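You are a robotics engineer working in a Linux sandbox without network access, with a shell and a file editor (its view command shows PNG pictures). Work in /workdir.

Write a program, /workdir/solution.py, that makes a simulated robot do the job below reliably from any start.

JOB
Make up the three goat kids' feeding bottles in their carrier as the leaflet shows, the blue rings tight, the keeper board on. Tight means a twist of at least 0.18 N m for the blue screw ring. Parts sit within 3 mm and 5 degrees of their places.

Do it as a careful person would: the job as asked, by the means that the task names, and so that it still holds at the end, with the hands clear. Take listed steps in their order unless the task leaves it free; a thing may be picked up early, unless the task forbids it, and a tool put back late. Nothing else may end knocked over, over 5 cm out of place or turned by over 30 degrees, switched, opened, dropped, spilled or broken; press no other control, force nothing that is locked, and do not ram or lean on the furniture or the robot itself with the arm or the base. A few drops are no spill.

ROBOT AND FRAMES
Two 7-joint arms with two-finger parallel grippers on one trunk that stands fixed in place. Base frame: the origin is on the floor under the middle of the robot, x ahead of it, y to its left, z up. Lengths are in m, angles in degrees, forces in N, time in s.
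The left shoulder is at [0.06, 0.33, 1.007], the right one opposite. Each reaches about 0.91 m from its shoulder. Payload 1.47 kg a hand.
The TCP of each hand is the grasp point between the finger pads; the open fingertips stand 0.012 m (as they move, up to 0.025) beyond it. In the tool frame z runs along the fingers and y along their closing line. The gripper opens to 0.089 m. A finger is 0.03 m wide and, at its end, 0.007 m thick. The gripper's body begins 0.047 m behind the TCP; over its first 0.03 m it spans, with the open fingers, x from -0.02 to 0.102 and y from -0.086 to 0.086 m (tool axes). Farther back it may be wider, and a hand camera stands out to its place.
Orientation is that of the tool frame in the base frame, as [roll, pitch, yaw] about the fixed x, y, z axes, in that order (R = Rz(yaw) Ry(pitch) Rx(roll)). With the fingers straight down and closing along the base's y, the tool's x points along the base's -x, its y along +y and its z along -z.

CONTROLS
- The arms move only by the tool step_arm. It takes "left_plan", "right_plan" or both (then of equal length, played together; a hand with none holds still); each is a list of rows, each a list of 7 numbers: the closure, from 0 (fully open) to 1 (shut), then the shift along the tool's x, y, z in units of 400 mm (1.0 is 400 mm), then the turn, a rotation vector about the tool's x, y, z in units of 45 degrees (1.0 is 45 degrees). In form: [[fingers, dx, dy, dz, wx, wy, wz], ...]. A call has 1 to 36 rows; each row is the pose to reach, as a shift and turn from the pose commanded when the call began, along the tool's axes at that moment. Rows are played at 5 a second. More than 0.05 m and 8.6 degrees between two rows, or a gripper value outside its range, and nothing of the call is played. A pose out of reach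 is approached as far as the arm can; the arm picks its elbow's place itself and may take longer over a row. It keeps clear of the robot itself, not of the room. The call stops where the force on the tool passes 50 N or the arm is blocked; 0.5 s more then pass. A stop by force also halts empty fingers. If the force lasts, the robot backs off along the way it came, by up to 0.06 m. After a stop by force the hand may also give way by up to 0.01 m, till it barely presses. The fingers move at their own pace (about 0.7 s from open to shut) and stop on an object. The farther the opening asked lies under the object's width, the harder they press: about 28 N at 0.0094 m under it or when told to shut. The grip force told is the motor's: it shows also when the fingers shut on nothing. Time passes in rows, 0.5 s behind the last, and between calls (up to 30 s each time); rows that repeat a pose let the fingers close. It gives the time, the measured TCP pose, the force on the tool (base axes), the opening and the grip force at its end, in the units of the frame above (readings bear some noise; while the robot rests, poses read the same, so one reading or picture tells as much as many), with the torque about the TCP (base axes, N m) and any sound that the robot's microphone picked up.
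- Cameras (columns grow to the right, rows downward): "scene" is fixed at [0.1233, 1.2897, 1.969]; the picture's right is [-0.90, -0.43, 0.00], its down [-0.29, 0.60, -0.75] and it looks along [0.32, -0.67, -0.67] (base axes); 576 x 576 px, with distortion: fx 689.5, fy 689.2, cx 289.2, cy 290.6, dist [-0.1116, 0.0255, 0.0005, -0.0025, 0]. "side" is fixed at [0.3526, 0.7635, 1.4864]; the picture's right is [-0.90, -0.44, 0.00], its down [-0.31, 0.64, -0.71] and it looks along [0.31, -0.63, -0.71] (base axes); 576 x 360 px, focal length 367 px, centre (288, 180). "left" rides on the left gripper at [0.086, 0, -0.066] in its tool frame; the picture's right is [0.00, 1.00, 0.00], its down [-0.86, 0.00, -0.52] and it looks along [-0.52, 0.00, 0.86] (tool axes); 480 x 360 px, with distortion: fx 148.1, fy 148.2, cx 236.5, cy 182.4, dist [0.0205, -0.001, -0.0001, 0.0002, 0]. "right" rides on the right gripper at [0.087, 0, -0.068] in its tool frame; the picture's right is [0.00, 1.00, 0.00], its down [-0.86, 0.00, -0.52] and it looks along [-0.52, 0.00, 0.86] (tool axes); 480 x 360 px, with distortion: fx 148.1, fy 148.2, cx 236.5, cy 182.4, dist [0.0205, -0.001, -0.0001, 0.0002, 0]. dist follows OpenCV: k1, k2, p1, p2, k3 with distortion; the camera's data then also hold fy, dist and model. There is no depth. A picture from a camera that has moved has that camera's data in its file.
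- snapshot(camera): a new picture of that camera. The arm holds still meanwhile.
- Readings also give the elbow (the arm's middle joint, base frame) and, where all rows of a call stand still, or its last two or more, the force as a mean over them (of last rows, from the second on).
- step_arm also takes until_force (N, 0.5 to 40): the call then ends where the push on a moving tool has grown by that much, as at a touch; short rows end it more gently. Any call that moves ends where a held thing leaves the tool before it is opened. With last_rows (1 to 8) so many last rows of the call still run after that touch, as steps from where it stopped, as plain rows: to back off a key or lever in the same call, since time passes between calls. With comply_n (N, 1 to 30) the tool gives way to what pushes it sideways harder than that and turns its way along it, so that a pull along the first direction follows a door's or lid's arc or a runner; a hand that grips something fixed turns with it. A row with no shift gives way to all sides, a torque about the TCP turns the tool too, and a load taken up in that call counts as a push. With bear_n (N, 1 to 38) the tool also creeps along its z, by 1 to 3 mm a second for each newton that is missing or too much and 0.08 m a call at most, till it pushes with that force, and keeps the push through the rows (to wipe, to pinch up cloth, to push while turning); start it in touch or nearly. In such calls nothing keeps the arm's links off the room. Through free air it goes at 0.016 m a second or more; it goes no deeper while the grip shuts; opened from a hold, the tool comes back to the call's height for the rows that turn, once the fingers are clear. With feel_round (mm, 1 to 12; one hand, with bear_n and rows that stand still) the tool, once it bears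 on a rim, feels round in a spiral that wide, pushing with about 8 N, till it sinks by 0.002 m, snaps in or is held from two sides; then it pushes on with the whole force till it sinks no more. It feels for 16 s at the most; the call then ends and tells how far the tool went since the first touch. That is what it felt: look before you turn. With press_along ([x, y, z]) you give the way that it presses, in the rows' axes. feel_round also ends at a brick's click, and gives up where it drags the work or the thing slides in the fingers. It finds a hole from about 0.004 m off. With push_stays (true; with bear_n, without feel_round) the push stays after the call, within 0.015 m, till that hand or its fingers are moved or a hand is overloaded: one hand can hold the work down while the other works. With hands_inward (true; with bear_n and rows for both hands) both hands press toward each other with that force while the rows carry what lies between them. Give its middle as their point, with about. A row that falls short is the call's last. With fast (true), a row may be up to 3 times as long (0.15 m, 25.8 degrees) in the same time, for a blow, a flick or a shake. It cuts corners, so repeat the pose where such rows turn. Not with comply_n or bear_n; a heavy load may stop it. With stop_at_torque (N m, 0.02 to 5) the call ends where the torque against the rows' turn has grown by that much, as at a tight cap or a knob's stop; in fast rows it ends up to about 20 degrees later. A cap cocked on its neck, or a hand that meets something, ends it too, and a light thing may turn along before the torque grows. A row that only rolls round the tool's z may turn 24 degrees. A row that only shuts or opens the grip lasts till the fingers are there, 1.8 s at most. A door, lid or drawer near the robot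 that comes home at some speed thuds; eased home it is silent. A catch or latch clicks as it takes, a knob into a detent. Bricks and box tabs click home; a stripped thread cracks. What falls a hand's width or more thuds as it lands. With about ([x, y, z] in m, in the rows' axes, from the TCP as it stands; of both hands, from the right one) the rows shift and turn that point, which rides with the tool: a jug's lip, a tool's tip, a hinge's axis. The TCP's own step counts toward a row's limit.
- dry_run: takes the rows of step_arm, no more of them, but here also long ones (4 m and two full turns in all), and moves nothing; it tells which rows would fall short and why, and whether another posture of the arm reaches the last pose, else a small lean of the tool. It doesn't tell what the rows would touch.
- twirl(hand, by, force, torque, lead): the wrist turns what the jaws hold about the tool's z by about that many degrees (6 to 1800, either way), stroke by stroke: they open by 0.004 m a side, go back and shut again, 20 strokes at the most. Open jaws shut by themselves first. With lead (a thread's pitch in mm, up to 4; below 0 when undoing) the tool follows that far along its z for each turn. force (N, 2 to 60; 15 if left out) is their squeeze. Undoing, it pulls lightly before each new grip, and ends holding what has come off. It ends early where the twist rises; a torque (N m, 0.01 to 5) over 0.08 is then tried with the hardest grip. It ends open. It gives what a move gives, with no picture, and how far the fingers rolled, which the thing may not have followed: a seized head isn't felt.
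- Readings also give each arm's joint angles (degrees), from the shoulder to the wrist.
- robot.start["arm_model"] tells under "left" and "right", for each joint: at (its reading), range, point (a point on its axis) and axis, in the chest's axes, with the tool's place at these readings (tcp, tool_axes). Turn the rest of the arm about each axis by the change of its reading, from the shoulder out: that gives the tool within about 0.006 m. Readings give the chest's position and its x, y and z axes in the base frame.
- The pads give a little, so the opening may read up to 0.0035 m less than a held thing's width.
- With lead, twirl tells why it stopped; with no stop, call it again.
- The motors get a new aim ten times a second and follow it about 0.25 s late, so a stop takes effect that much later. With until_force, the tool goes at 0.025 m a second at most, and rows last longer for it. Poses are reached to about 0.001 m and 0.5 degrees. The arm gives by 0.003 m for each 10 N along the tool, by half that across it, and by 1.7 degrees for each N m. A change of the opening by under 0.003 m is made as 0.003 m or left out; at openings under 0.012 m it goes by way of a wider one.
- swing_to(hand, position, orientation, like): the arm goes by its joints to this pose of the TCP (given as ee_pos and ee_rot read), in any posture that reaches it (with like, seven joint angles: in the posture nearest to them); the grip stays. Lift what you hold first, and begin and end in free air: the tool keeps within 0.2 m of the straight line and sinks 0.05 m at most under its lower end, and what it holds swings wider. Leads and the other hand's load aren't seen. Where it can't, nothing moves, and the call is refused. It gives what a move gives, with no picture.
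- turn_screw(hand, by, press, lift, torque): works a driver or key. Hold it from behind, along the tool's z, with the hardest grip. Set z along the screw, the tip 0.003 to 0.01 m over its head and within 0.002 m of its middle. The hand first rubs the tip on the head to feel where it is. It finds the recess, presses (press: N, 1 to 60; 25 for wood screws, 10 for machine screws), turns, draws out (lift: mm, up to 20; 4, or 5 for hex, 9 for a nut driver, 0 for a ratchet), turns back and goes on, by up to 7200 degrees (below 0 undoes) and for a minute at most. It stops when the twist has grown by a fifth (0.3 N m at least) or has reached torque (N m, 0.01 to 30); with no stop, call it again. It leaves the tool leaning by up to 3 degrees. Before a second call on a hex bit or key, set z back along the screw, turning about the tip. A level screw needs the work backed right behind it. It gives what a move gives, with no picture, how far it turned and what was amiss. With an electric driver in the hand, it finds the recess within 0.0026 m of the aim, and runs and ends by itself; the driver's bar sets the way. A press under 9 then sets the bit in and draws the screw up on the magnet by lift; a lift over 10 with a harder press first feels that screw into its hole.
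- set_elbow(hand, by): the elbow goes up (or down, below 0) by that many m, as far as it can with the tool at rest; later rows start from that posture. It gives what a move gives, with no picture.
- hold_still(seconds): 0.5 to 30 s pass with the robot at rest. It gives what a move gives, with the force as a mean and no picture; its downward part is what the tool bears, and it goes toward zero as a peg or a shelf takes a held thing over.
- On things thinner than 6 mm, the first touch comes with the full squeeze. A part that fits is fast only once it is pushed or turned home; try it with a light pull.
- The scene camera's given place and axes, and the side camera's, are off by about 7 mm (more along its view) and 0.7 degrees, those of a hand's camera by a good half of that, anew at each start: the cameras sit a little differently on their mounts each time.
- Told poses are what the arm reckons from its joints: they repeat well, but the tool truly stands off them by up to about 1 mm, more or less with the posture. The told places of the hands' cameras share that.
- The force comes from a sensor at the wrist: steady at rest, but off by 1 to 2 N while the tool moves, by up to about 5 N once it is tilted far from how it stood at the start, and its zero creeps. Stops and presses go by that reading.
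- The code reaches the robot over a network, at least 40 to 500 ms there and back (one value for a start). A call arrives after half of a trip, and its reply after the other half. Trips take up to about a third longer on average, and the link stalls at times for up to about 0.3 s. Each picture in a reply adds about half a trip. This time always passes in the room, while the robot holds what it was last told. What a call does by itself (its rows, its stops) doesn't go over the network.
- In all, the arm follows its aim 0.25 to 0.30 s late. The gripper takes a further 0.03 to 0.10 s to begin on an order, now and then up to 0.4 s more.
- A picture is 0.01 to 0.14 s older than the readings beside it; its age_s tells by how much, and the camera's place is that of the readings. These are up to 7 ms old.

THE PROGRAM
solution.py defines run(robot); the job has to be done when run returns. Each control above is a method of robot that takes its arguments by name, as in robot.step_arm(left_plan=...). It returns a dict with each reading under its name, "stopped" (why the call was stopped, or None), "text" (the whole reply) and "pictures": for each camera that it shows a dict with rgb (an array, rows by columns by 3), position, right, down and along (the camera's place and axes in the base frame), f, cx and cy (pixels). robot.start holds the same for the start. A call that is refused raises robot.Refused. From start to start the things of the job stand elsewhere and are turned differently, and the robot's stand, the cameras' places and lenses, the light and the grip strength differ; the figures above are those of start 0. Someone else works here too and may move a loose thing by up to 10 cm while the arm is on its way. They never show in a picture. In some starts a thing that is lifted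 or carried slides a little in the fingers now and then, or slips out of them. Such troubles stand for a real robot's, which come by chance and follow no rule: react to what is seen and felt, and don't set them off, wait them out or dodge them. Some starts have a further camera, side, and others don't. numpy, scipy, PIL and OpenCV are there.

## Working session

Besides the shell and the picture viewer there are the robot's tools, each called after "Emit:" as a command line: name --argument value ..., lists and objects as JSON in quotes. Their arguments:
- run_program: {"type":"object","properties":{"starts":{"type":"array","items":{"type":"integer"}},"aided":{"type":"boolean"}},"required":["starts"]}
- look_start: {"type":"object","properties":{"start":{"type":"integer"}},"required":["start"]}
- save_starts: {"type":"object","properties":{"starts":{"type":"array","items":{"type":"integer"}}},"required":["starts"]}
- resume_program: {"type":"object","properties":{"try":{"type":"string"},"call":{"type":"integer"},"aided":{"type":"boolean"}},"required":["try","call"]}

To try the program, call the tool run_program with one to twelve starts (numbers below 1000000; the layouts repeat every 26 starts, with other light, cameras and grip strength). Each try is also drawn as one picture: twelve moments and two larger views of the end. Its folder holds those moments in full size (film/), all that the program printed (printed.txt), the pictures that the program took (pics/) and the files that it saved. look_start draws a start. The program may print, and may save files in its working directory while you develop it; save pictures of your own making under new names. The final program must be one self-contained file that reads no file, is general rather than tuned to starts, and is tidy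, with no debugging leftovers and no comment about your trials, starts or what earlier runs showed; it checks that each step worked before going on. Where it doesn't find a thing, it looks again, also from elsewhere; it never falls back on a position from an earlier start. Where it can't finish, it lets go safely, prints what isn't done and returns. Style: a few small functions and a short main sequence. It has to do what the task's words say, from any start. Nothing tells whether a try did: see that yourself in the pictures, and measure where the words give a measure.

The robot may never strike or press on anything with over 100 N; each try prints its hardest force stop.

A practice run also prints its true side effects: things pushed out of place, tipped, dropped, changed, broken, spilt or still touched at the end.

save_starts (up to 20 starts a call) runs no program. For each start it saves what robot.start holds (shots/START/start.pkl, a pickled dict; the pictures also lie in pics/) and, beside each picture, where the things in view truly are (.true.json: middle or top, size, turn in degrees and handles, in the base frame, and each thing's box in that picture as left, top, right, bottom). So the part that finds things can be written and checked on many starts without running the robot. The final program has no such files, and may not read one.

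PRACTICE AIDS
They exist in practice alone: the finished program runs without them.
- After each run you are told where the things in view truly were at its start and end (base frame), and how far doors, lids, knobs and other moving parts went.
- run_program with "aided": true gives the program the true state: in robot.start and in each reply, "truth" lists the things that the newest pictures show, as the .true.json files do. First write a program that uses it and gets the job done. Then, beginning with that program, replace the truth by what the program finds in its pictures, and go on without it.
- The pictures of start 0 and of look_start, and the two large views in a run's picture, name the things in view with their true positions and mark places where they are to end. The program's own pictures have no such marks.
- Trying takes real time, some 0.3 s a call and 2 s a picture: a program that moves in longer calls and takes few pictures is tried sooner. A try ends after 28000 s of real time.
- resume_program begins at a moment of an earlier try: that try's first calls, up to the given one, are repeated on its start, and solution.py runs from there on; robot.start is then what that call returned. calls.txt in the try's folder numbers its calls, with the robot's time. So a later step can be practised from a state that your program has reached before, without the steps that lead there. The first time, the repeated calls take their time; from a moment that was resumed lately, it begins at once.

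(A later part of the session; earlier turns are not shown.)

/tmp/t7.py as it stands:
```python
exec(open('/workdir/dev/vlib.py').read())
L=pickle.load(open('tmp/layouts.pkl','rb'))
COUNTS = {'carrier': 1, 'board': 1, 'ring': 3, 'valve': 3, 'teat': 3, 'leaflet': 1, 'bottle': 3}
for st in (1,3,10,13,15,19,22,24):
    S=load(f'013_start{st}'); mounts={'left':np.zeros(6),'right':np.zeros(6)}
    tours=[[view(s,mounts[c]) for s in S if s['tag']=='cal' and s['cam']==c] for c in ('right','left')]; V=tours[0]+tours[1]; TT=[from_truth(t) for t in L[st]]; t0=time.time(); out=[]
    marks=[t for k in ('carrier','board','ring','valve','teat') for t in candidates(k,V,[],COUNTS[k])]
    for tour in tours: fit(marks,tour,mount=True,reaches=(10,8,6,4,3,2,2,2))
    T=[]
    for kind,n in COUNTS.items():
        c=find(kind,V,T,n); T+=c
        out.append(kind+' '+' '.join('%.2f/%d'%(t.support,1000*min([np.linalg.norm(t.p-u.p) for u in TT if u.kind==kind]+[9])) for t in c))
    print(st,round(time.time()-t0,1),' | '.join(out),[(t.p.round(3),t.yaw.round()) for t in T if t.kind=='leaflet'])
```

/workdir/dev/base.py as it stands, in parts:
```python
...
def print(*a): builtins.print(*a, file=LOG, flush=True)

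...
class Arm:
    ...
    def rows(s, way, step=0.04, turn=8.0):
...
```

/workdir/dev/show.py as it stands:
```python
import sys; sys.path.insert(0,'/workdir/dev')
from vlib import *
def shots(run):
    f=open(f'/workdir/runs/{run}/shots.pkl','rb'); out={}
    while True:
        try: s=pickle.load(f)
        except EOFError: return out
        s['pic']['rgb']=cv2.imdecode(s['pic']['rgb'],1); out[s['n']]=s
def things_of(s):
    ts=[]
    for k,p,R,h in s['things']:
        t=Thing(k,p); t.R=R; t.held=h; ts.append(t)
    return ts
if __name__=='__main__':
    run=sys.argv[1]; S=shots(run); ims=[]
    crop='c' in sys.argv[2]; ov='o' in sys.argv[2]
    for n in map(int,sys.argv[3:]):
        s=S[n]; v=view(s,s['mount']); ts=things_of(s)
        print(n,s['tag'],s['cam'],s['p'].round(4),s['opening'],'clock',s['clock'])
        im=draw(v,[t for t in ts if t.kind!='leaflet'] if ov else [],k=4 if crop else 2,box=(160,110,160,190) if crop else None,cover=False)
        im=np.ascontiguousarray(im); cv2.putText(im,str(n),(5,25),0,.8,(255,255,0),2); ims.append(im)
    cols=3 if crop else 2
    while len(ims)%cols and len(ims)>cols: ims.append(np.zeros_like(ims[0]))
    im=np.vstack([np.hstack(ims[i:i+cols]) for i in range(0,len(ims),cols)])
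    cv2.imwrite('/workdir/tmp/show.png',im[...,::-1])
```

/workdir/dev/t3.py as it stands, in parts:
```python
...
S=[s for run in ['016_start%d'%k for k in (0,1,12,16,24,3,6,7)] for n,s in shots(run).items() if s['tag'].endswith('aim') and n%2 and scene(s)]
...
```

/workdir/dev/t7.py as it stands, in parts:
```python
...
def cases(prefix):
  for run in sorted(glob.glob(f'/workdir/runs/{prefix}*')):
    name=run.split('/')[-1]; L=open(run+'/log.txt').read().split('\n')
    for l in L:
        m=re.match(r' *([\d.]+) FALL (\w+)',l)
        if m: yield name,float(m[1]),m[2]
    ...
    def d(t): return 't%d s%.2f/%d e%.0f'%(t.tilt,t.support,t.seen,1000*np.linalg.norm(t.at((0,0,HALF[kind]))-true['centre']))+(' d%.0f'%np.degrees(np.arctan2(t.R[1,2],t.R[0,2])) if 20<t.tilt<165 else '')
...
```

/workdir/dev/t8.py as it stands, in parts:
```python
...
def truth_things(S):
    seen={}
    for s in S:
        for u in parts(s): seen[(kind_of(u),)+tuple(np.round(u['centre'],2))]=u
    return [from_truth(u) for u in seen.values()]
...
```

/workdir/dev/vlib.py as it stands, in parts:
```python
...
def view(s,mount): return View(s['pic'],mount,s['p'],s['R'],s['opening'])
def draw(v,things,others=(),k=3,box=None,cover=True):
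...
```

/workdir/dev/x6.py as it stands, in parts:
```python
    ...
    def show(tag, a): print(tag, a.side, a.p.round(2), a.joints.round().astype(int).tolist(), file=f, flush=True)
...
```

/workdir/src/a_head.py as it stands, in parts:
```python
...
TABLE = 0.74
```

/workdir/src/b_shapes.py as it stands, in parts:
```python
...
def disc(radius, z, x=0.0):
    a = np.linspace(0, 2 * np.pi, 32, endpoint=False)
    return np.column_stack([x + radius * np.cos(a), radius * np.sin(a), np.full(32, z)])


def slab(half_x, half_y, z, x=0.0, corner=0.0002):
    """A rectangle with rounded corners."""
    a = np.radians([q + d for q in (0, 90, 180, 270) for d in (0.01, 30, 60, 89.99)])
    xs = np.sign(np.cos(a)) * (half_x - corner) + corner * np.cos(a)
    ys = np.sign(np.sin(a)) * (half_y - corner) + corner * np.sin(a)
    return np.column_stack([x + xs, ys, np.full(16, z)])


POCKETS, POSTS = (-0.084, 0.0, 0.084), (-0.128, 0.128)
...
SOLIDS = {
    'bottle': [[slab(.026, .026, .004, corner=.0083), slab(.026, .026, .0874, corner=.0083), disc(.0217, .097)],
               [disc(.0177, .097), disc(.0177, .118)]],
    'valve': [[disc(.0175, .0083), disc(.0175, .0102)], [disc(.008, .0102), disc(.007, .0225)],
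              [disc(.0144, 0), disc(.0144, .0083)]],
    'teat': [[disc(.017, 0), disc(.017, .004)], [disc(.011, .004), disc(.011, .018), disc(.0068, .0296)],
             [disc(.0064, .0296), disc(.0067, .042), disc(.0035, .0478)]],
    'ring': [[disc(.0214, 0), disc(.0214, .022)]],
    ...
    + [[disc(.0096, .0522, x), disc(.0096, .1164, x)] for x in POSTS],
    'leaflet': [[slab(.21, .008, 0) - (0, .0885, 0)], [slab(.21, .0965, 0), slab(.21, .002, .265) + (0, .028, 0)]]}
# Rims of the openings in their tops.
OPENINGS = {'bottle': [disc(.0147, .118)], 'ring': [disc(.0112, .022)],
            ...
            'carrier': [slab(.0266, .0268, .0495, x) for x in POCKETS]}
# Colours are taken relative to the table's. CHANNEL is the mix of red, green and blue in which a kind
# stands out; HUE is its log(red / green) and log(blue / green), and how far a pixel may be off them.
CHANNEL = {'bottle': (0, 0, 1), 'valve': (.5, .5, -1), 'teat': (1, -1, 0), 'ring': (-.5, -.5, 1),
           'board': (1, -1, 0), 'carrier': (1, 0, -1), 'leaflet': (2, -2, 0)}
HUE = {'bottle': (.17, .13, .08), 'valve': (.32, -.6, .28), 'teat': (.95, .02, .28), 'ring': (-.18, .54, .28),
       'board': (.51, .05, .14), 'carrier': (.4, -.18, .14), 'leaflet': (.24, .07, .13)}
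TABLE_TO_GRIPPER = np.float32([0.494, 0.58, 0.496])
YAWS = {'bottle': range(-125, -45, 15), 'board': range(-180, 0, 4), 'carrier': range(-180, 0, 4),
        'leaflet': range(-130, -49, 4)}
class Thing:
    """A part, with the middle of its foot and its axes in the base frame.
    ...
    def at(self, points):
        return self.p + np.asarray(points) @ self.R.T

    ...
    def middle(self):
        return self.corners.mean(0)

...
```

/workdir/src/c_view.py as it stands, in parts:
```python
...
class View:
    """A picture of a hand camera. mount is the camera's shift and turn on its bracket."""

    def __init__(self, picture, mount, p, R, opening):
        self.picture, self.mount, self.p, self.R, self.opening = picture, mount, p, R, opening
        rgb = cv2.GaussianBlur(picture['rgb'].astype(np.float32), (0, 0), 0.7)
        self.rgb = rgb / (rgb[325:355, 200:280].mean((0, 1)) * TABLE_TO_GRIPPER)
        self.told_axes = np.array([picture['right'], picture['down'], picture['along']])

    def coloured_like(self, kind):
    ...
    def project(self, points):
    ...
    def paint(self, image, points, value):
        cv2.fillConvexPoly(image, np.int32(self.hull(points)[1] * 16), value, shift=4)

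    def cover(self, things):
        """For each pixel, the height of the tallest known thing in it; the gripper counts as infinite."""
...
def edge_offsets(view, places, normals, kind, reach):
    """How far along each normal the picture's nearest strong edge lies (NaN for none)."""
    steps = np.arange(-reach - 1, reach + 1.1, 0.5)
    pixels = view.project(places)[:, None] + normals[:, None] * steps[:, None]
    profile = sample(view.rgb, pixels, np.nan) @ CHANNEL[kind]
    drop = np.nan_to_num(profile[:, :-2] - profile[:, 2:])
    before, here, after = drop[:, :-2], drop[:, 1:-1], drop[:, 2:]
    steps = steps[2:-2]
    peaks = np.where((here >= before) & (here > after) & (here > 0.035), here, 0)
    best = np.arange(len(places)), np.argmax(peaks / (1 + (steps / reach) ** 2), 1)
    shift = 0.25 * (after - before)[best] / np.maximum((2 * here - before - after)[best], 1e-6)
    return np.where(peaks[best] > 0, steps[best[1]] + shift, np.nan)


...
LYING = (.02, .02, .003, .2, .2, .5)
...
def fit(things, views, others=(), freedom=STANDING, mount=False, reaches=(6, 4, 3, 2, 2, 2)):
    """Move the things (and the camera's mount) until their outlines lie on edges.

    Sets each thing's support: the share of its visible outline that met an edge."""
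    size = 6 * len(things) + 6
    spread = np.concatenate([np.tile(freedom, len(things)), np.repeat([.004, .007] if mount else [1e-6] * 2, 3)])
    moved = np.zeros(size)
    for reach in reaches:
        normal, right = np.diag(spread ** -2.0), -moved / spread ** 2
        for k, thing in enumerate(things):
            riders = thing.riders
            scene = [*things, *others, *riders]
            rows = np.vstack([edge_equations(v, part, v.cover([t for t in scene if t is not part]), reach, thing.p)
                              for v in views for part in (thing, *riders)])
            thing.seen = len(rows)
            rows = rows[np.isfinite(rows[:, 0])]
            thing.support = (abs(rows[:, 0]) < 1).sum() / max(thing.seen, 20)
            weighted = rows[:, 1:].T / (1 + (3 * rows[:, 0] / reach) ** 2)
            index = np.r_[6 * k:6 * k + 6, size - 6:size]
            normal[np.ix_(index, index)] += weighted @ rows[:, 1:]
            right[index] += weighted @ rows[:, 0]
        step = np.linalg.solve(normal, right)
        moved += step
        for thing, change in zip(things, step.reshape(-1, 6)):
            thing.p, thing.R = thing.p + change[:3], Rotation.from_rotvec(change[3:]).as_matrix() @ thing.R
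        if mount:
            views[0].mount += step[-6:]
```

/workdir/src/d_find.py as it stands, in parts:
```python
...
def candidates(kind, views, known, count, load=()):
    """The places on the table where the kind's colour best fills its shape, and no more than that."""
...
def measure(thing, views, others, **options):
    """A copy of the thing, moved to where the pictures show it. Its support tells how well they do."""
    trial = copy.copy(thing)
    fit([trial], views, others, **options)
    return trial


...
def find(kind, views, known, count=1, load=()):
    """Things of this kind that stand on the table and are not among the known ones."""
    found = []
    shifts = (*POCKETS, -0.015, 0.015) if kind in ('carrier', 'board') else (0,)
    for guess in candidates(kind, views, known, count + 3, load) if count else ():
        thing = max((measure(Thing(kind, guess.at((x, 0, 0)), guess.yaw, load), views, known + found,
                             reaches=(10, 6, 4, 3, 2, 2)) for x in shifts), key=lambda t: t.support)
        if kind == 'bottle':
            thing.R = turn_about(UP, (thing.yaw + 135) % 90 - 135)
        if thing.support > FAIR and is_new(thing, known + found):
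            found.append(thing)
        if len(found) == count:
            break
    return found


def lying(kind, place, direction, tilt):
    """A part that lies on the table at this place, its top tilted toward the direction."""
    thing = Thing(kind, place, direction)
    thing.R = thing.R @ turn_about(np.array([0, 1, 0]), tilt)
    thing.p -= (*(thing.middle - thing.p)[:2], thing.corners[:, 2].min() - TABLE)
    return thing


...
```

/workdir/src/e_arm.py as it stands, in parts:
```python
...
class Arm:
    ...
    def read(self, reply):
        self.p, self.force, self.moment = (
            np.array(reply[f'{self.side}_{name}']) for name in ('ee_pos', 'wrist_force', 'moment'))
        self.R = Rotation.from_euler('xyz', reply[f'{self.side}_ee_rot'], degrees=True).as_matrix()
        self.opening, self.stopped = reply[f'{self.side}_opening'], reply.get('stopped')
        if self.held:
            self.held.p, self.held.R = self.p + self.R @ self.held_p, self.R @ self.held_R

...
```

```bash
cd /workdir && python3 - <<'E'
s=open('src/c_view.py').read()
old=s[s.index("        self.rgb = rgb / (rgb[325"):s.index("        self.told_axes")]
new='''        greenness = rgb[..., 1] - np.maximum(rgb[..., 0], rgb[..., 2])
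        self.rgb = rgb / np.median(rgb[greenness >= np.percentile(greenness, 88)], 0)
'''
s=s.replace(old,new).replace('''    """A picture of a hand camera. mount is the camera's shift and turn on its bracket."""''','''    """A picture of a hand camera, in colours relative to the green table's.

    mount is the camera's shift and turn on its bracket."""''').replace("here > 0.035","here > 0.03")
open('src/c_view.py','w').write(s)
s=open('src/b_shapes.py').read()
s=s.replace("TABLE_TO_GRIPPER = np.float32([0.494, 0.58, 0.496])\n","").replace("""# Colours are taken relative to the table's. CHANNEL is the mix of red, green and blue in which a kind
# stands out; HUE is its log(red / green) and log(blue / green), and how far a pixel may be off them.""","""# CHANNEL is the mix of red, green and blue in which a kind stands out.
# HUE is its log(red / green) and log(blue / green), and how far a pixel may be off them.""")
open('src/b_shapes.py','w').write(s)
E
cat > dev/t14.py <<'E'
# pixel hues of each kind in the survey pictures
import sys; sys.path.insert(0,'/workdir/dev')
from show import *
from t8 import truth_things
import multiprocessing as mp, collections
def one(run):
    A=shots(run); S=[s for s in A.values() if s['tag'].startswith('survey')][:9]; T=truth_things(S); K=collections.defaultdict(list)
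    lf=[u for s in S for u in s['truth'] if 'leaflet' in u['name']]
    for s in S:
        v=view(s,[x for x in A.values() if x['cam']==s['cam']][-1]['mount']); l=np.log(v.rgb+.03); h=np.dstack([l[...,0]-l[...,1],l[...,2]-l[...,1],l[...,1]])
        everything=v.cover(T)
        for t in T:
            m=np.zeros((360,480),np.float32)
            for st in SOLIDS[t.kind]: v.paint(m,t.at(np.vstack(st)),1.)
            m=(cv2.erode(m,np.ones((3,3)))>0)&(v.cover([u for u in T if u is not t])==0)
            K[t.kind].append(h[m])
        for name,pts in (('table',slab(.1,.4,TABLE)+(.63,.1,0)),('floor',slab(.2,.8,TABLE)+(.25,0,0))):
            m=np.zeros((360,480),np.float32); v.paint(m,pts,1.); K[name].append(h[(m>0)&(cv2.dilate(everything,np.ones((5,5)))==0)][::5])
        if lf:
            t=Thing('leaflet',[*lf[0]['centre'][:2],TABLE],lf[0]['yaw']); m=np.zeros((360,480),np.float32)
            v.paint(m,t.at([(x,y,z) for x in(-.2,.2) for y,z in((-.094,.002),(-.08,.03))]),1.); K['leaflet'].append(h[(m>0)&(everything==0)])
    return {k:np.vstack(v) for k,v in K.items()}
if __name__=='__main__':
    runs=sorted(r.split('/')[-1] for a in sys.argv[1:] for r in glob.glob('/workdir/runs/'+a+'*'))
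    with mp.Pool(2) as p: R=p.map(one,runs)
    pickle.dump(R,open('/workdir/tmp/hues.pkl','wb'))
    for k in R[0]:
        rs=[r[k] for r in R if k in r and len(r[k])]; med=np.array([np.median(r,0) for r in rs]); al=np.vstack(rs)
        print(k,'medians',med.min(0).round(2),med.max(0).round(2),'all 10/50/90',*np.percentile(al,[10,50,90],axis=0).round(2))
E
python3 dev/t14.py 026 019 016
```

```text
carrier medians [ 0.34 -0.19 -0.23] [ 0.43 -0.13 -0.04] all 10/50/90 [ 0.32 -0.23 -0.73] [ 0.4  -0.16 -0.15] [ 0.5  -0.1   0.27]
bottle medians [0.16 0.09 0.13] [0.19 0.13 0.31] all 10/50/90 [ 0.15  0.07 -0.2 ] [0.17 0.11 0.24] [0.2  0.14 0.45]
valve medians [ 0.25 -0.57  0.26] [ 0.32 -0.44  0.43] all 10/50/90 [ 0.24 -0.7   0.04] [ 0.29 -0.5   0.34] [ 0.34 -0.35  0.45]
teat medians [ 0.86 -0.01 -0.82] [ 1.    0.04 -0.65] all 10/50/90 [ 0.7  -0.03 -1.03] [ 0.91  0.01 -0.74] [ 1.02  0.05 -0.47]
board medians [ 0.41  0.02 -0.36] [ 0.48  0.06 -0.15] all 10/50/90 [ 0.05  0.01 -0.59] [ 0.45  0.04 -0.26] [ 0.54  0.08 -0.08]
ring medians [-0.17  0.47 -0.4 ] [-0.13  0.55 -0.17] all 10/50/90 [-0.23  0.33 -1.05] [-0.16  0.51 -0.3 ] [-0.05  0.57 -0.01]
table medians [ 0.01  0.   -0.02] [0.04 0.04 0.15] all 10/50/90 [ 0.   -0.01 -0.17] [0.02 0.01 0.03] [0.06 0.04 0.15]
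floor medians [ 0.22  0.07 -0.14] [0.26 0.11 0.18] all 10/50/90 [ 0.17  0.07 -0.97] [0.24 0.09 0.02] [0.26 0.17 0.2 ]
leaflet medians [0.19 0.05 0.15] [0.23 0.11 0.45] all 10/50/90 [0.19 0.05 0.15] [0.21 0.08 0.35] [0.23 0.1  0.45]
```

```bash
cd /workdir && python3 - <<'E'
s=open('src/b_shapes.py').read()
old=s[s.index("HUE = {"):s.index("YAWS = ")]
s=s.replace(old,"""HUE = {'bottle': (.17, .11, .06), 'valve': (.29, -.52, .28), 'teat': (.92, .01, .28), 'ring': (-.16, .51, .28),
       'board': (.49, .04, .14), 'carrier': (.4, -.16, .14), 'leaflet': (.21, .08, .1)}
""")
s=s.replace("""[disc(.011, .004), disc(.011, .018), disc(.0068, .0296)],
             [disc(.0064, .0296), disc(.0067, .042), disc(.0035, .0478)]],""","""[disc(.011, .004), disc(.011, .018), disc(.0065, .0296)],
             [disc(.006, .0296), disc(.0062, .043), disc(.0035, .0478)]],""")
s=s.replace("""    'leaflet': [[slab(.21, .008, 0) - (0, .0885, 0)], [slab(.21, .0965, 0), slab(.21, .002, .265) + (0, .028, 0)]]}""",
"""    'leaflet': [[slab(.21, .002, 0) - (0, .0945, 0), slab(.21, .002, .04) - (0, .076, 0)],
                [slab(.21, .002, .04) - (0, .076, 0), slab(.21, .002, .265) + (0, .028, 0)]]}""")
open('src/b_shapes.py','w').write(s)
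s=open('src/d_find.py').read()
old=s[s.index("    shifts = (*POCKETS"):s.index("        if kind == 'bottle':")]
new='''    shifts = (*POCKETS, -0.015, 0.015) if kind in ('carrier', 'board') else (0,)
    turns = (0, -30, 30) if kind == 'bottle' else (0,)
    for guess in candidates(kind, views, known, count + 3, load) if count else ():
        thing = max((measure(Thing(kind, guess.at((x, 0, 0)), guess.yaw + turn, load), views, known + found,
                             reaches=(10, 6, 4, 3, 2, 2)) for x in shifts for turn in turns), key=lambda t: t.support)
'''
s=s.replace(old,new); open('src/d_find.py','w').write(s)
E
python3 dev/t12.py 026 019 016
```

```text
16_start0 car 0.89/0.4 boa 0.96/0.7 rin 0.90/1.9 val 0.87/1.2 tea 0.89/1.9 lea 0.63/0.0 bot 0.88/0.9 7s
16_start1 car 0.92/0.3 boa 0.99/0.6 rin 0.90/0.9 val 0.88/0.9 tea 0.99/1.0 lea 0.62/0.0 bot 0.97/0.9 7s
6_start12 car 0.93/0.4 boa 1.00/0.7 rin 0.87/0.7 val 0.84/0.6 tea 0.93/0.6 lea 0.00/0.0 MISSING bot 0.84/1.9 8s
6_start16 car 0.94/0.6 boa 0.99/1.1 rin 0.92/1.2 val 0.85/1.3 tea 0.90/0.7 lea 0.65/0.0 bot 0.92/2.7 8s
6_start24 car 0.72/0.5 boa 0.98/0.3 rin 0.88/1.1 val 0.84/0.9 tea 0.97/1.3 lea 0.70/0.0 bot 0.97/0.5 7s
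16_start3 car 0.94/0.7 boa 1.00/0.8 rin 0.91/1.2 val 0.86/1.1 tea 0.99/1.2 lea 0.68/0.0 bot 0.93/1.3 9s
16_start6 car 0.93/1.2 boa 0.99/0.7 rin 0.89/1.0 val 0.85/0.3 tea 0.95/0.9 lea 0.63/0.0 bot 0.95/1.2 8s
16_start7 car 0.93/0.6 boa 1.00/0.5 rin 0.91/1.2 val 0.81/0.8 tea 0.95/0.9 lea 0.69/0.0 bot 0.96/1.6 8s
9_start10 car 0.85/0.9 boa 0.94/0.7 rin 0.78/1.7 val 0.85/1.6 tea 0.92/1.8 lea 0.00/0.0 MISSING bot 0.88/1.4 8s
9_start11 car 0.91/0.7 boa 0.99/0.7 rin 0.90/1.9 val 0.85/0.8 tea 0.92/1.5 lea 0.00/0.0 MISSING bot 0.79/1.4 9s
9_start13 car 0.85/0.4 boa 0.92/0.9 rin 0.89/1.8 val 0.84/1.0 tea 0.95/1.5 lea 0.00/0.0 MISSING bot 0.96/0.4 8s
9_start14 car 0.87/0.9 boa 0.96/0.5 rin 0.90/0.6 val 0.91/1.1 tea 0.98/0.9 lea 0.00/0.0 MISSING bot 0.83/1.8 8s
9_start15 car 0.95/1.4 boa 0.99/1.0 rin 0.87/1.3 val 0.88/1.2 tea 0.98/1.4 lea 0.63/0.0 bot 0.95/1.7 8s
9_start19 car 0.90/1.0 boa 0.98/1.4 rin 0.90/0.6 val 0.87/0.9 tea 0.94/1.2 lea 0.66/0.0 bot 0.87/1.6 7s
19_start2 car 0.90/0.2 boa 0.99/0.6 rin 0.90/0.5 val 0.87/0.6 tea 0.90/1.0 lea 0.64/0.0 bot 0.73/1.1 7s
19_start4 car 0.94/0.4 boa 0.98/0.6 rin 0.89/0.9 val 0.85/1.1 tea 0.97/1.0 lea 0.61/0.0 bot 0.90/1.1 7s
19_start5 car 0.93/1.4 boa 1.00/1.3 rin 0.91/1.4 val 0.85/1.0 tea 0.94/1.6 lea 0.64/0.0 bot 0.93/2.0 7s
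19_start8 car 0.92/0.9 boa 1.00/0.9 rin 0.94/1.6 val 0.89/1.2 tea 0.96/1.2 lea 0.65/0.0 bot 0.94/0.8 7s
6_start37 car 0.93/0.6 boa 1.00/1.0 rin 0.91/1.1 val 0.85/0.3 tea 0.90/0.7 lea 0.68/0.0 bot 0.76/1.3 8s
6_start39 car 0.93/0.7 boa 0.98/1.5 rin 0.97/1.1 val 0.86/1.1 tea 0.97/0.8 lea 0.63/0.0 bot 0.78/0.8 8s
6_start40 car 0.75/1.3 boa 0.83/0.7 rin 0.77/1.1 val 0.85/1.5 tea 0.79/1.3 lea 0.00/0.0 MISSING bot 0.86/0.9 8s
6_start43 car 0.93/1.0 boa 0.99/0.7 rin 0.96/1.7 val 0.83/1.4 tea 0.93/2.1 lea 0.71/0.0 bot 0.94/2.6 8s
6_start44 car 0.92/0.2 boa 0.98/0.2 rin 0.92/1.5 val 0.88/1.1 tea 0.95/1.3 lea 0.60/0.0 bot 0.94/1.1 8s
6_start46 car 0.89/0.3 boa 1.00/0.4 rin 0.85/1.6 val 0.84/0.8 tea 0.89/0.8 lea 0.64/0.0 bot 0.89/1.4 8s
6_start47 car 0.92/0.8 boa 0.99/0.9 rin 0.93/1.3 val 0.86/1.4 tea 0.97/1.3 lea 0.67/0.0 bot 0.95/1.0 8s
6_start48 car 0.91/1.6 boa 0.98/1.7 rin 0.89/2.0 val 0.81/1.3 tea 0.86/1.6 lea 0.70/0.0 bot 0.86/3.6 7s
6_start49 car 0.88/0.4 boa 0.98/0.2 rin 0.80/1.2 val 0.82/1.0 tea 0.95/0.5 lea 0.00/0.0 MISSING bot 0.82/0.8 8s
6_start51 car 0.92/1.4 boa 0.99/1.1 rin 0.80/1.1 val 0.81/0.9 tea 0.87/1.0 lea 0.65/0.0 bot 0.84/1.8 8s
```

```bash
cd /workdir && cat > dev/t15.py <<'E'
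import sys; sys.path.insert(0,'/workdir/dev')
from show import *
from t8 import truth_things
A=shots(sys.argv[1]); S=[s for s in A.values() if s['tag'].startswith('survey')][:9]; T=truth_things(S)
vs=[view(s,[x for x in A.values() if x['cam']==s['cam']][-1]['mount']) for s in S]
print([u for s in S for u in s['truth'] if 'leaflet' in u['name']][:1])
g=candidates('leaflet',vs,T,1)[0]; m=measure(g,vs,T,reaches=(10,6,4,3,2,2)); print(g.p,g.yaw,m.p,m.yaw,m.support,m.seen)
ims=[draw(vs[k],[m],T,k=2,cover=False)[:560] for k in (0,1,6,8)]
cv2.imwrite('/workdir/tmp/show.png',np.vstack([np.hstack(ims[:2]),np.hstack(ims[2:])])[...,::-1])
E
python3 dev/t15.py 026_start44
```

```text
[{'name': 'bottle leaflet', 'centre': [0.978, 0.191, 0.873], 'size': [0.42, 0.193, 0.265], 'yaw': -104.0, 'tilt': 0, 'foot_top_z': [0.74, 1.005]}]
[0.984 0.186 0.74 ] -106.0 [0.97972977 0.1906178  0.74000222] -104.37372420488656 0.6041076487252125 1412
```

View /workdir/tmp/show.png

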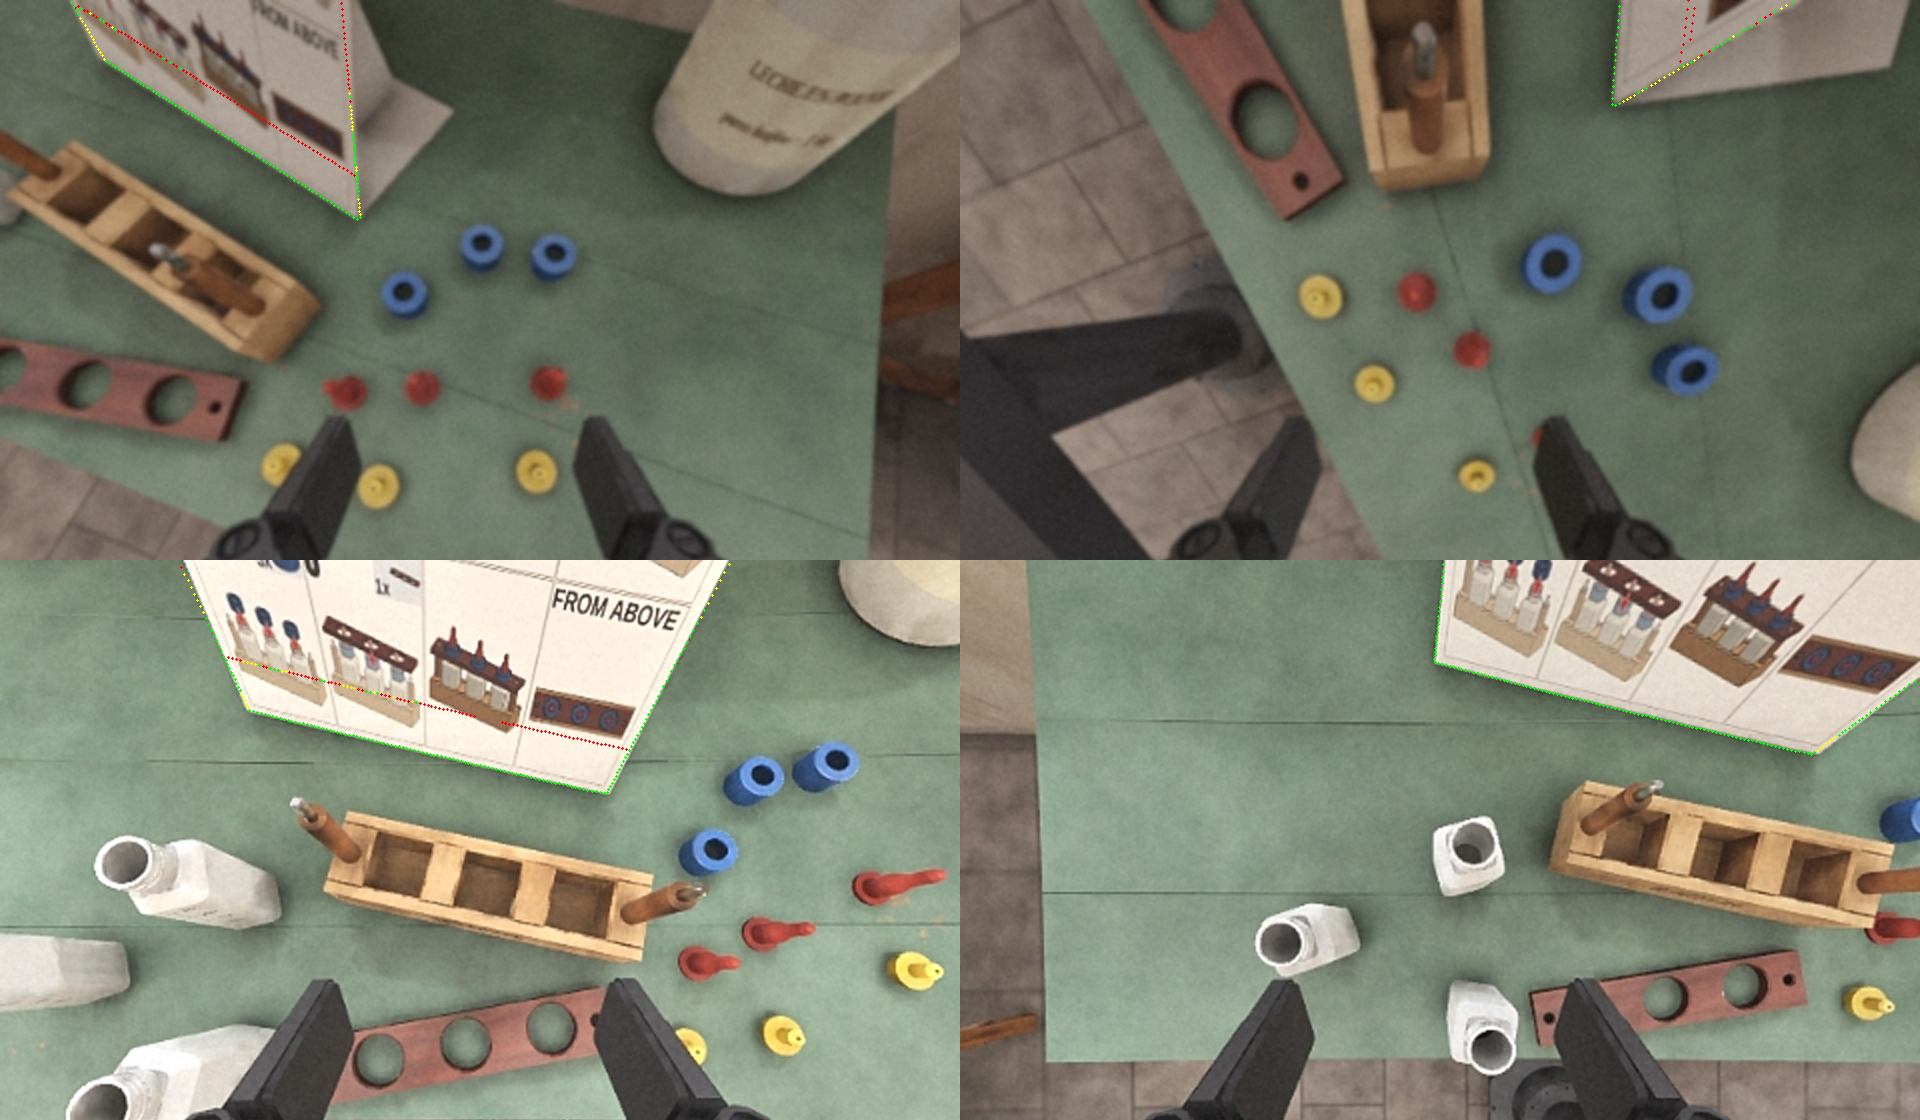

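```bash
cd /workdir && python3 - <<'E'
s=open('src/b_shapes.py').read()
old=s[s.index("    'leaflet': [[slab"):s.index("# Rims of the openings")]
s=s.replace(old,"""    'leaflet': [[slab(.209, .008, 0) - (0, .0875, 0)], [slab(.21, .0965, 0)],
                [slab(.21, .001, 0) - (0, .0955, 0), slab(.21, .001, .265) + (0, .028, 0)]]}
""")
open('src/b_shapes.py','w').write(s)
E
python3 dev/t15.py 026_start40;  python3 dev/t12.py 026 019 | awk '{print $1,$12,$13,$14,$15,$16}' | paste - - -
```

```text
[{'name': 'bottle leaflet', 'centre': [1.046, 0.24, 0.873], 'size': [0.42, 0.193, 0.265], 'yaw': -74.0, 'tilt': 0, 'foot_top_z': [0.74, 1.005]}]
[1.052 0.242 0.74 ] -74.0 [1.04825955 0.24120453 0.7400015 ] -74.34545371831136 0.7204757858963466 1177
9_start10 lea 0.77/0.0 bot 0.88/1.4 8s	9_start11 lea 0.78/0.0 bot 0.79/1.4 8s	9_start13 lea 0.69/0.0 bot 0.96/0.4 8s
9_start14 lea 0.70/0.0 bot 0.83/1.8 8s	9_start15 lea 0.82/0.0 bot 0.95/1.7 8s	9_start19 lea 0.79/0.0 bot 0.87/1.6 8s
19_start2 lea 0.76/0.0 bot 0.73/1.1 8s	19_start4 lea 0.83/0.0 bot 0.90/1.1 8s	19_start5 lea 0.81/0.0 bot 0.93/2.0 8s
19_start8 lea 0.77/0.0 bot 0.94/0.8 8s	6_start37 lea 0.73/0.0 bot 0.76/1.3 9s	6_start39 lea 0.75/0.0 bot 0.78/0.8 8s
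6_start40 lea 0.63/0.0 bot 0.86/0.8 8s	6_start43 lea 0.81/0.0 bot 0.94/2.6 9s	6_start44 lea 0.78/0.0 bot 0.94/1.1 8s
6_start46 lea 0.79/0.0 bot 0.89/1.4 8s	6_start47 lea 0.75/0.0 bot 0.95/1.0 9s	6_start48 lea 0.87/0.0 bot 0.86/3.6 8s
6_start49 lea 0.75/0.0 bot 0.82/0.8 7s	6_start51 lea 0.76/0.0 bot 0.84/1.8 8s	
```

View /workdir/tmp/show.png

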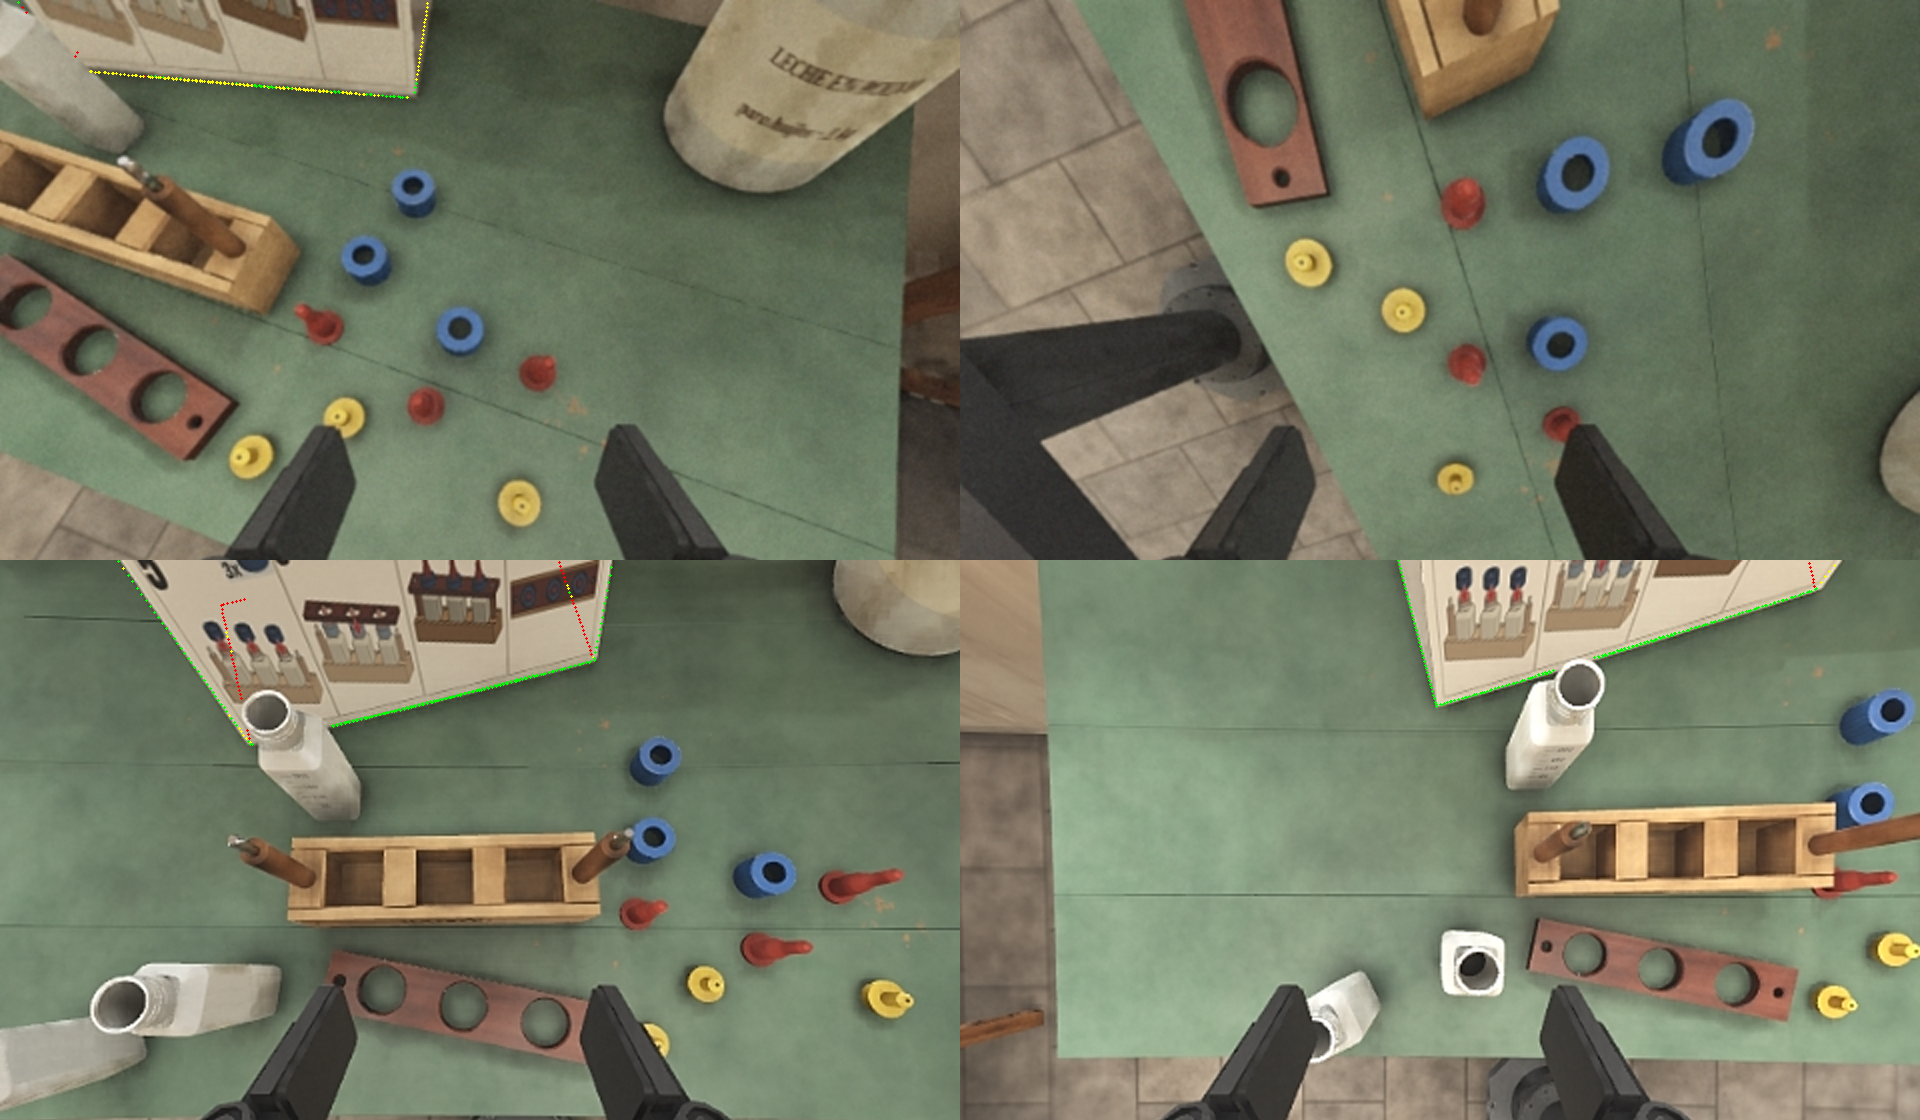

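```bash
cd /workdir && python3 - <<'E'
s=open('src/c_view.py').read()
s=s.replace("thing.support = (abs(rows[:, 0]) < 1).sum() / max(thing.seen, 20)","thing.support = np.clip(1.75 - abs(rows[:, 0]), 0, 1).sum() / max(thing.seen, 20)")
open('src/c_view.py','w').write(s)
E
cat dev/t7.py
```

```text
import sys,re; sys.path.insert(0,'/workdir/dev')
from show import *
from multiprocessing import Pool
def cases(prefix):
  for run in sorted(glob.glob(f'/workdir/runs/{prefix}*')):
    name=run.split('/')[-1]; L=open(run+'/log.txt').read().split('\n')
    for l in L:
        m=re.match(r' *([\d.]+) FALL (\w+)',l)
        if m: yield name,float(m[1]),m[2]
def one(c):
    name,t0,kind=c; S=shots(name); ss=[s for s in S.values() if s['clock']>t0 and 'tour' in s['tag']][:9]
    views=[view(s,s['mount']) for s in ss]
    tr=[u for s in ss for u in s['truth'] if any(k in u['name'] for k in KIND) and 'leaflet' not in u['name']]
    ts=things_of(ss[0]); mine=[u for u in tr if kind in u['name']]
    if not mine: return f'{name} {kind} no truth'
    same=[t for t in ts if t.kind==kind]
    lost=max(same,key=lambda t:min(np.linalg.norm(t.at((0,0,HALF[kind]))-u['centre']) for u in mine))
    known=[t for t in ts if t is not lost]
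    true=max(mine,key=lambda u:min(np.linalg.norm(t.at((0,0,HALF[kind]))-u['centre']) for t in same if t is not lost))
    t1=time.time(); t=find_lost(lost,views,known)
    def d(t): return 't%d s%.2f/%d e%.0f'%(t.tilt,t.support,t.seen,1000*np.linalg.norm(t.at((0,0,HALF[kind]))-true['centre']))+(' d%.0f'%np.degrees(np.arctan2(t.R[1,2],t.R[0,2])) if 20<t.tilt<165 else '')
    return f"{name[4:]} {kind} true {true['centre']} t{true['tilt']} | {t and d(t)} {time.time()-t1:.0f}s"
if __name__=='__main__':
    with Pool(2) as p:
        for r in p.map(one,list(cases(sys.argv[1]))): print(r)
```

```bash
cd /workdir && python3 - <<'E'
s=open('dev/t7.py').read()
old=s[s.index("    for l in L:"):s.index("    views=[view")]
new='''    for l in L:
        m=re.match(r' *([\\d.]+)   SEARCHED (\\w+)',l)
        if m: yield name,float(m[1]),m[2]
def one(c):
    name,t0,kind=c; S=shots(name); ss=[s for s in S.values() if t0-45<s['clock']<=t0+.1 and 'search/tour' in s['tag']][-9:]
'''
s=s.replace(old,new).replace("list(cases(sys.argv[1]))","[c for a in sys.argv[1:] for c in cases(a)]")
open('dev/t7.py','w').write(s)
E
python3 dev/t7.py 025 026 | cut -c1-120
```

```text
start17 valve true [0.575, -0.209, 0.751] t0 | t0 s0.91/201 e1 6s
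start17 teat true [0.707, 0.428, 0.751] t106 | t108 s0.95/181 e2 d-40 4s
start17 teat true [0.641, 0.427, 0.751] t106 | t106 s0.97/177 e2 d11 4s
start17 teat true [0.596, 0.419, 0.764] t0 | t0 s0.99/156 e1 4s
025_start17 ring no truth
start18 valve true [0.595, -0.268, 0.751] t0 | t0 s0.92/158 e1 6s
start18 teat true [0.63, -0.08, 0.764] t0 | t0 s0.96/284 e1 4s
025_start18 ring no truth
start18 ring true [0.589, 0.4, 0.762] t90 | t94 s0.74/232 e2 d10 6s
start18 ring true [0.855, -0.214, 0.751] t0 | t0 s0.94/353 e1 6s
start21 valve true [0.614, -0.293, 0.751] t0 | t0 s0.93/159 e1 5s
start21 teat true [0.613, -0.144, 0.751] t106 | t105 s0.95/214 e1 d-18 4s
start21 teat true [0.559, -0.123, 0.751] t106 | t106 s0.98/178 e2 d17 4s
start21 ring true [0.666, 0.376, 0.751] t180 | t179 s0.87/220 e2 6s
start22 valve true [0.567, -0.107, 0.751] t0 | t0 s0.88/216 e1 6s
start22 teat true [0.562, 0.352, 0.751] t106 | t107 s0.93/165 e1 d171 4s
start22 ring true [0.73, -0.074, 0.751] t0 | t0 s0.93/589 e1 6s
start44 bottle true [0.718, 0.147, 0.807] t0 | t0 s0.97/604 e112 3s
start44 valve true [0.533, -0.265, 0.752] t134 | None 5s
start44 valve true [0.555, -0.261, 0.752] t133 | t133 s0.94/101 e2 d160 5s
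start44 valve true [0.576, -0.258, 0.751] t0 | t0 s0.90/160 e1 5s
start44 valve true [0.525, -0.265, 0.751] t0 | t0 s0.82/114 e1 5s
start44 valve true [0.517, -0.264, 0.751] t0 | t0 s0.84/105 e1 5s
start47 valve true [0.535, -0.163, 0.751] t0 | t141 s0.89/146 e5 d169 5s
start49 bottle true [0.693, 0.414, 0.799] t0 | t0 s0.93/537 e1 3s
start49 ring true [0.777, -0.161, 0.751] t0 | t6 s0.74/270 e9 5s
```

```bash
cd /workdir && cat > dev/t16.py <<'E'
import sys; sys.path.insert(0,'/workdir/dev')
from show import *
rows=[]
for name,t0,p,tilt in (('026_start47',242.9,(.535,-.163),0),('026_start47',242.9,(.535,-.163),134),('026_start44',290.8,(.533,-.265),134),('026_start44',290.8,(.533,-.265),0)):
    S=shots(name); ss=[s for s in S.values() if t0-45<s['clock']<=t0+.1 and 'search/tour' in s['tag']][-9:]
    vs=sorted([view(s,s['mount']) for s in ss],key=lambda v:np.linalg.norm(v.eye-[*p,TABLE]))[:5]
    m=max((measure(lying('valve',np.array([*p,TABLE]),d,tilt),vs,[],freedom=LYING) for d in range(0,360,45)),key=lambda t:t.support)
    print(name,tilt,m.tilt,m.support,m.seen,m.p)
    ims=[]
    for v in vs:
        c=np.clip(v.project(m.middle[None])[0].astype(int),20,(460,340)); ims.append(draw(v,[m],[],k=7,box=(c[0]-20,c[1]-20,40,40),cover=False))
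    rows.append(np.hstack(ims))
cv2.imwrite('/workdir/tmp/show.png',np.vstack(rows)[...,::-1])
E
python3 dev/t16.py
```

```text
026_start47 0 2.066071092729868 0.9411749698380868 148 [ 0.53381015 -0.1639269   0.73946243]
026_start47 134 165.93525671601734 0.9507620901420206 144 [ 0.53254178 -0.16412403  0.75671895]
026_start44 134 132.26035082360585 0.9601161588991293 70 [ 0.52406084 -0.26257953  0.75856789]
026_start44 0 26.577674694014938 0.6658158821985928 66 [ 0.53099388 -0.26546074  0.74127258]
```

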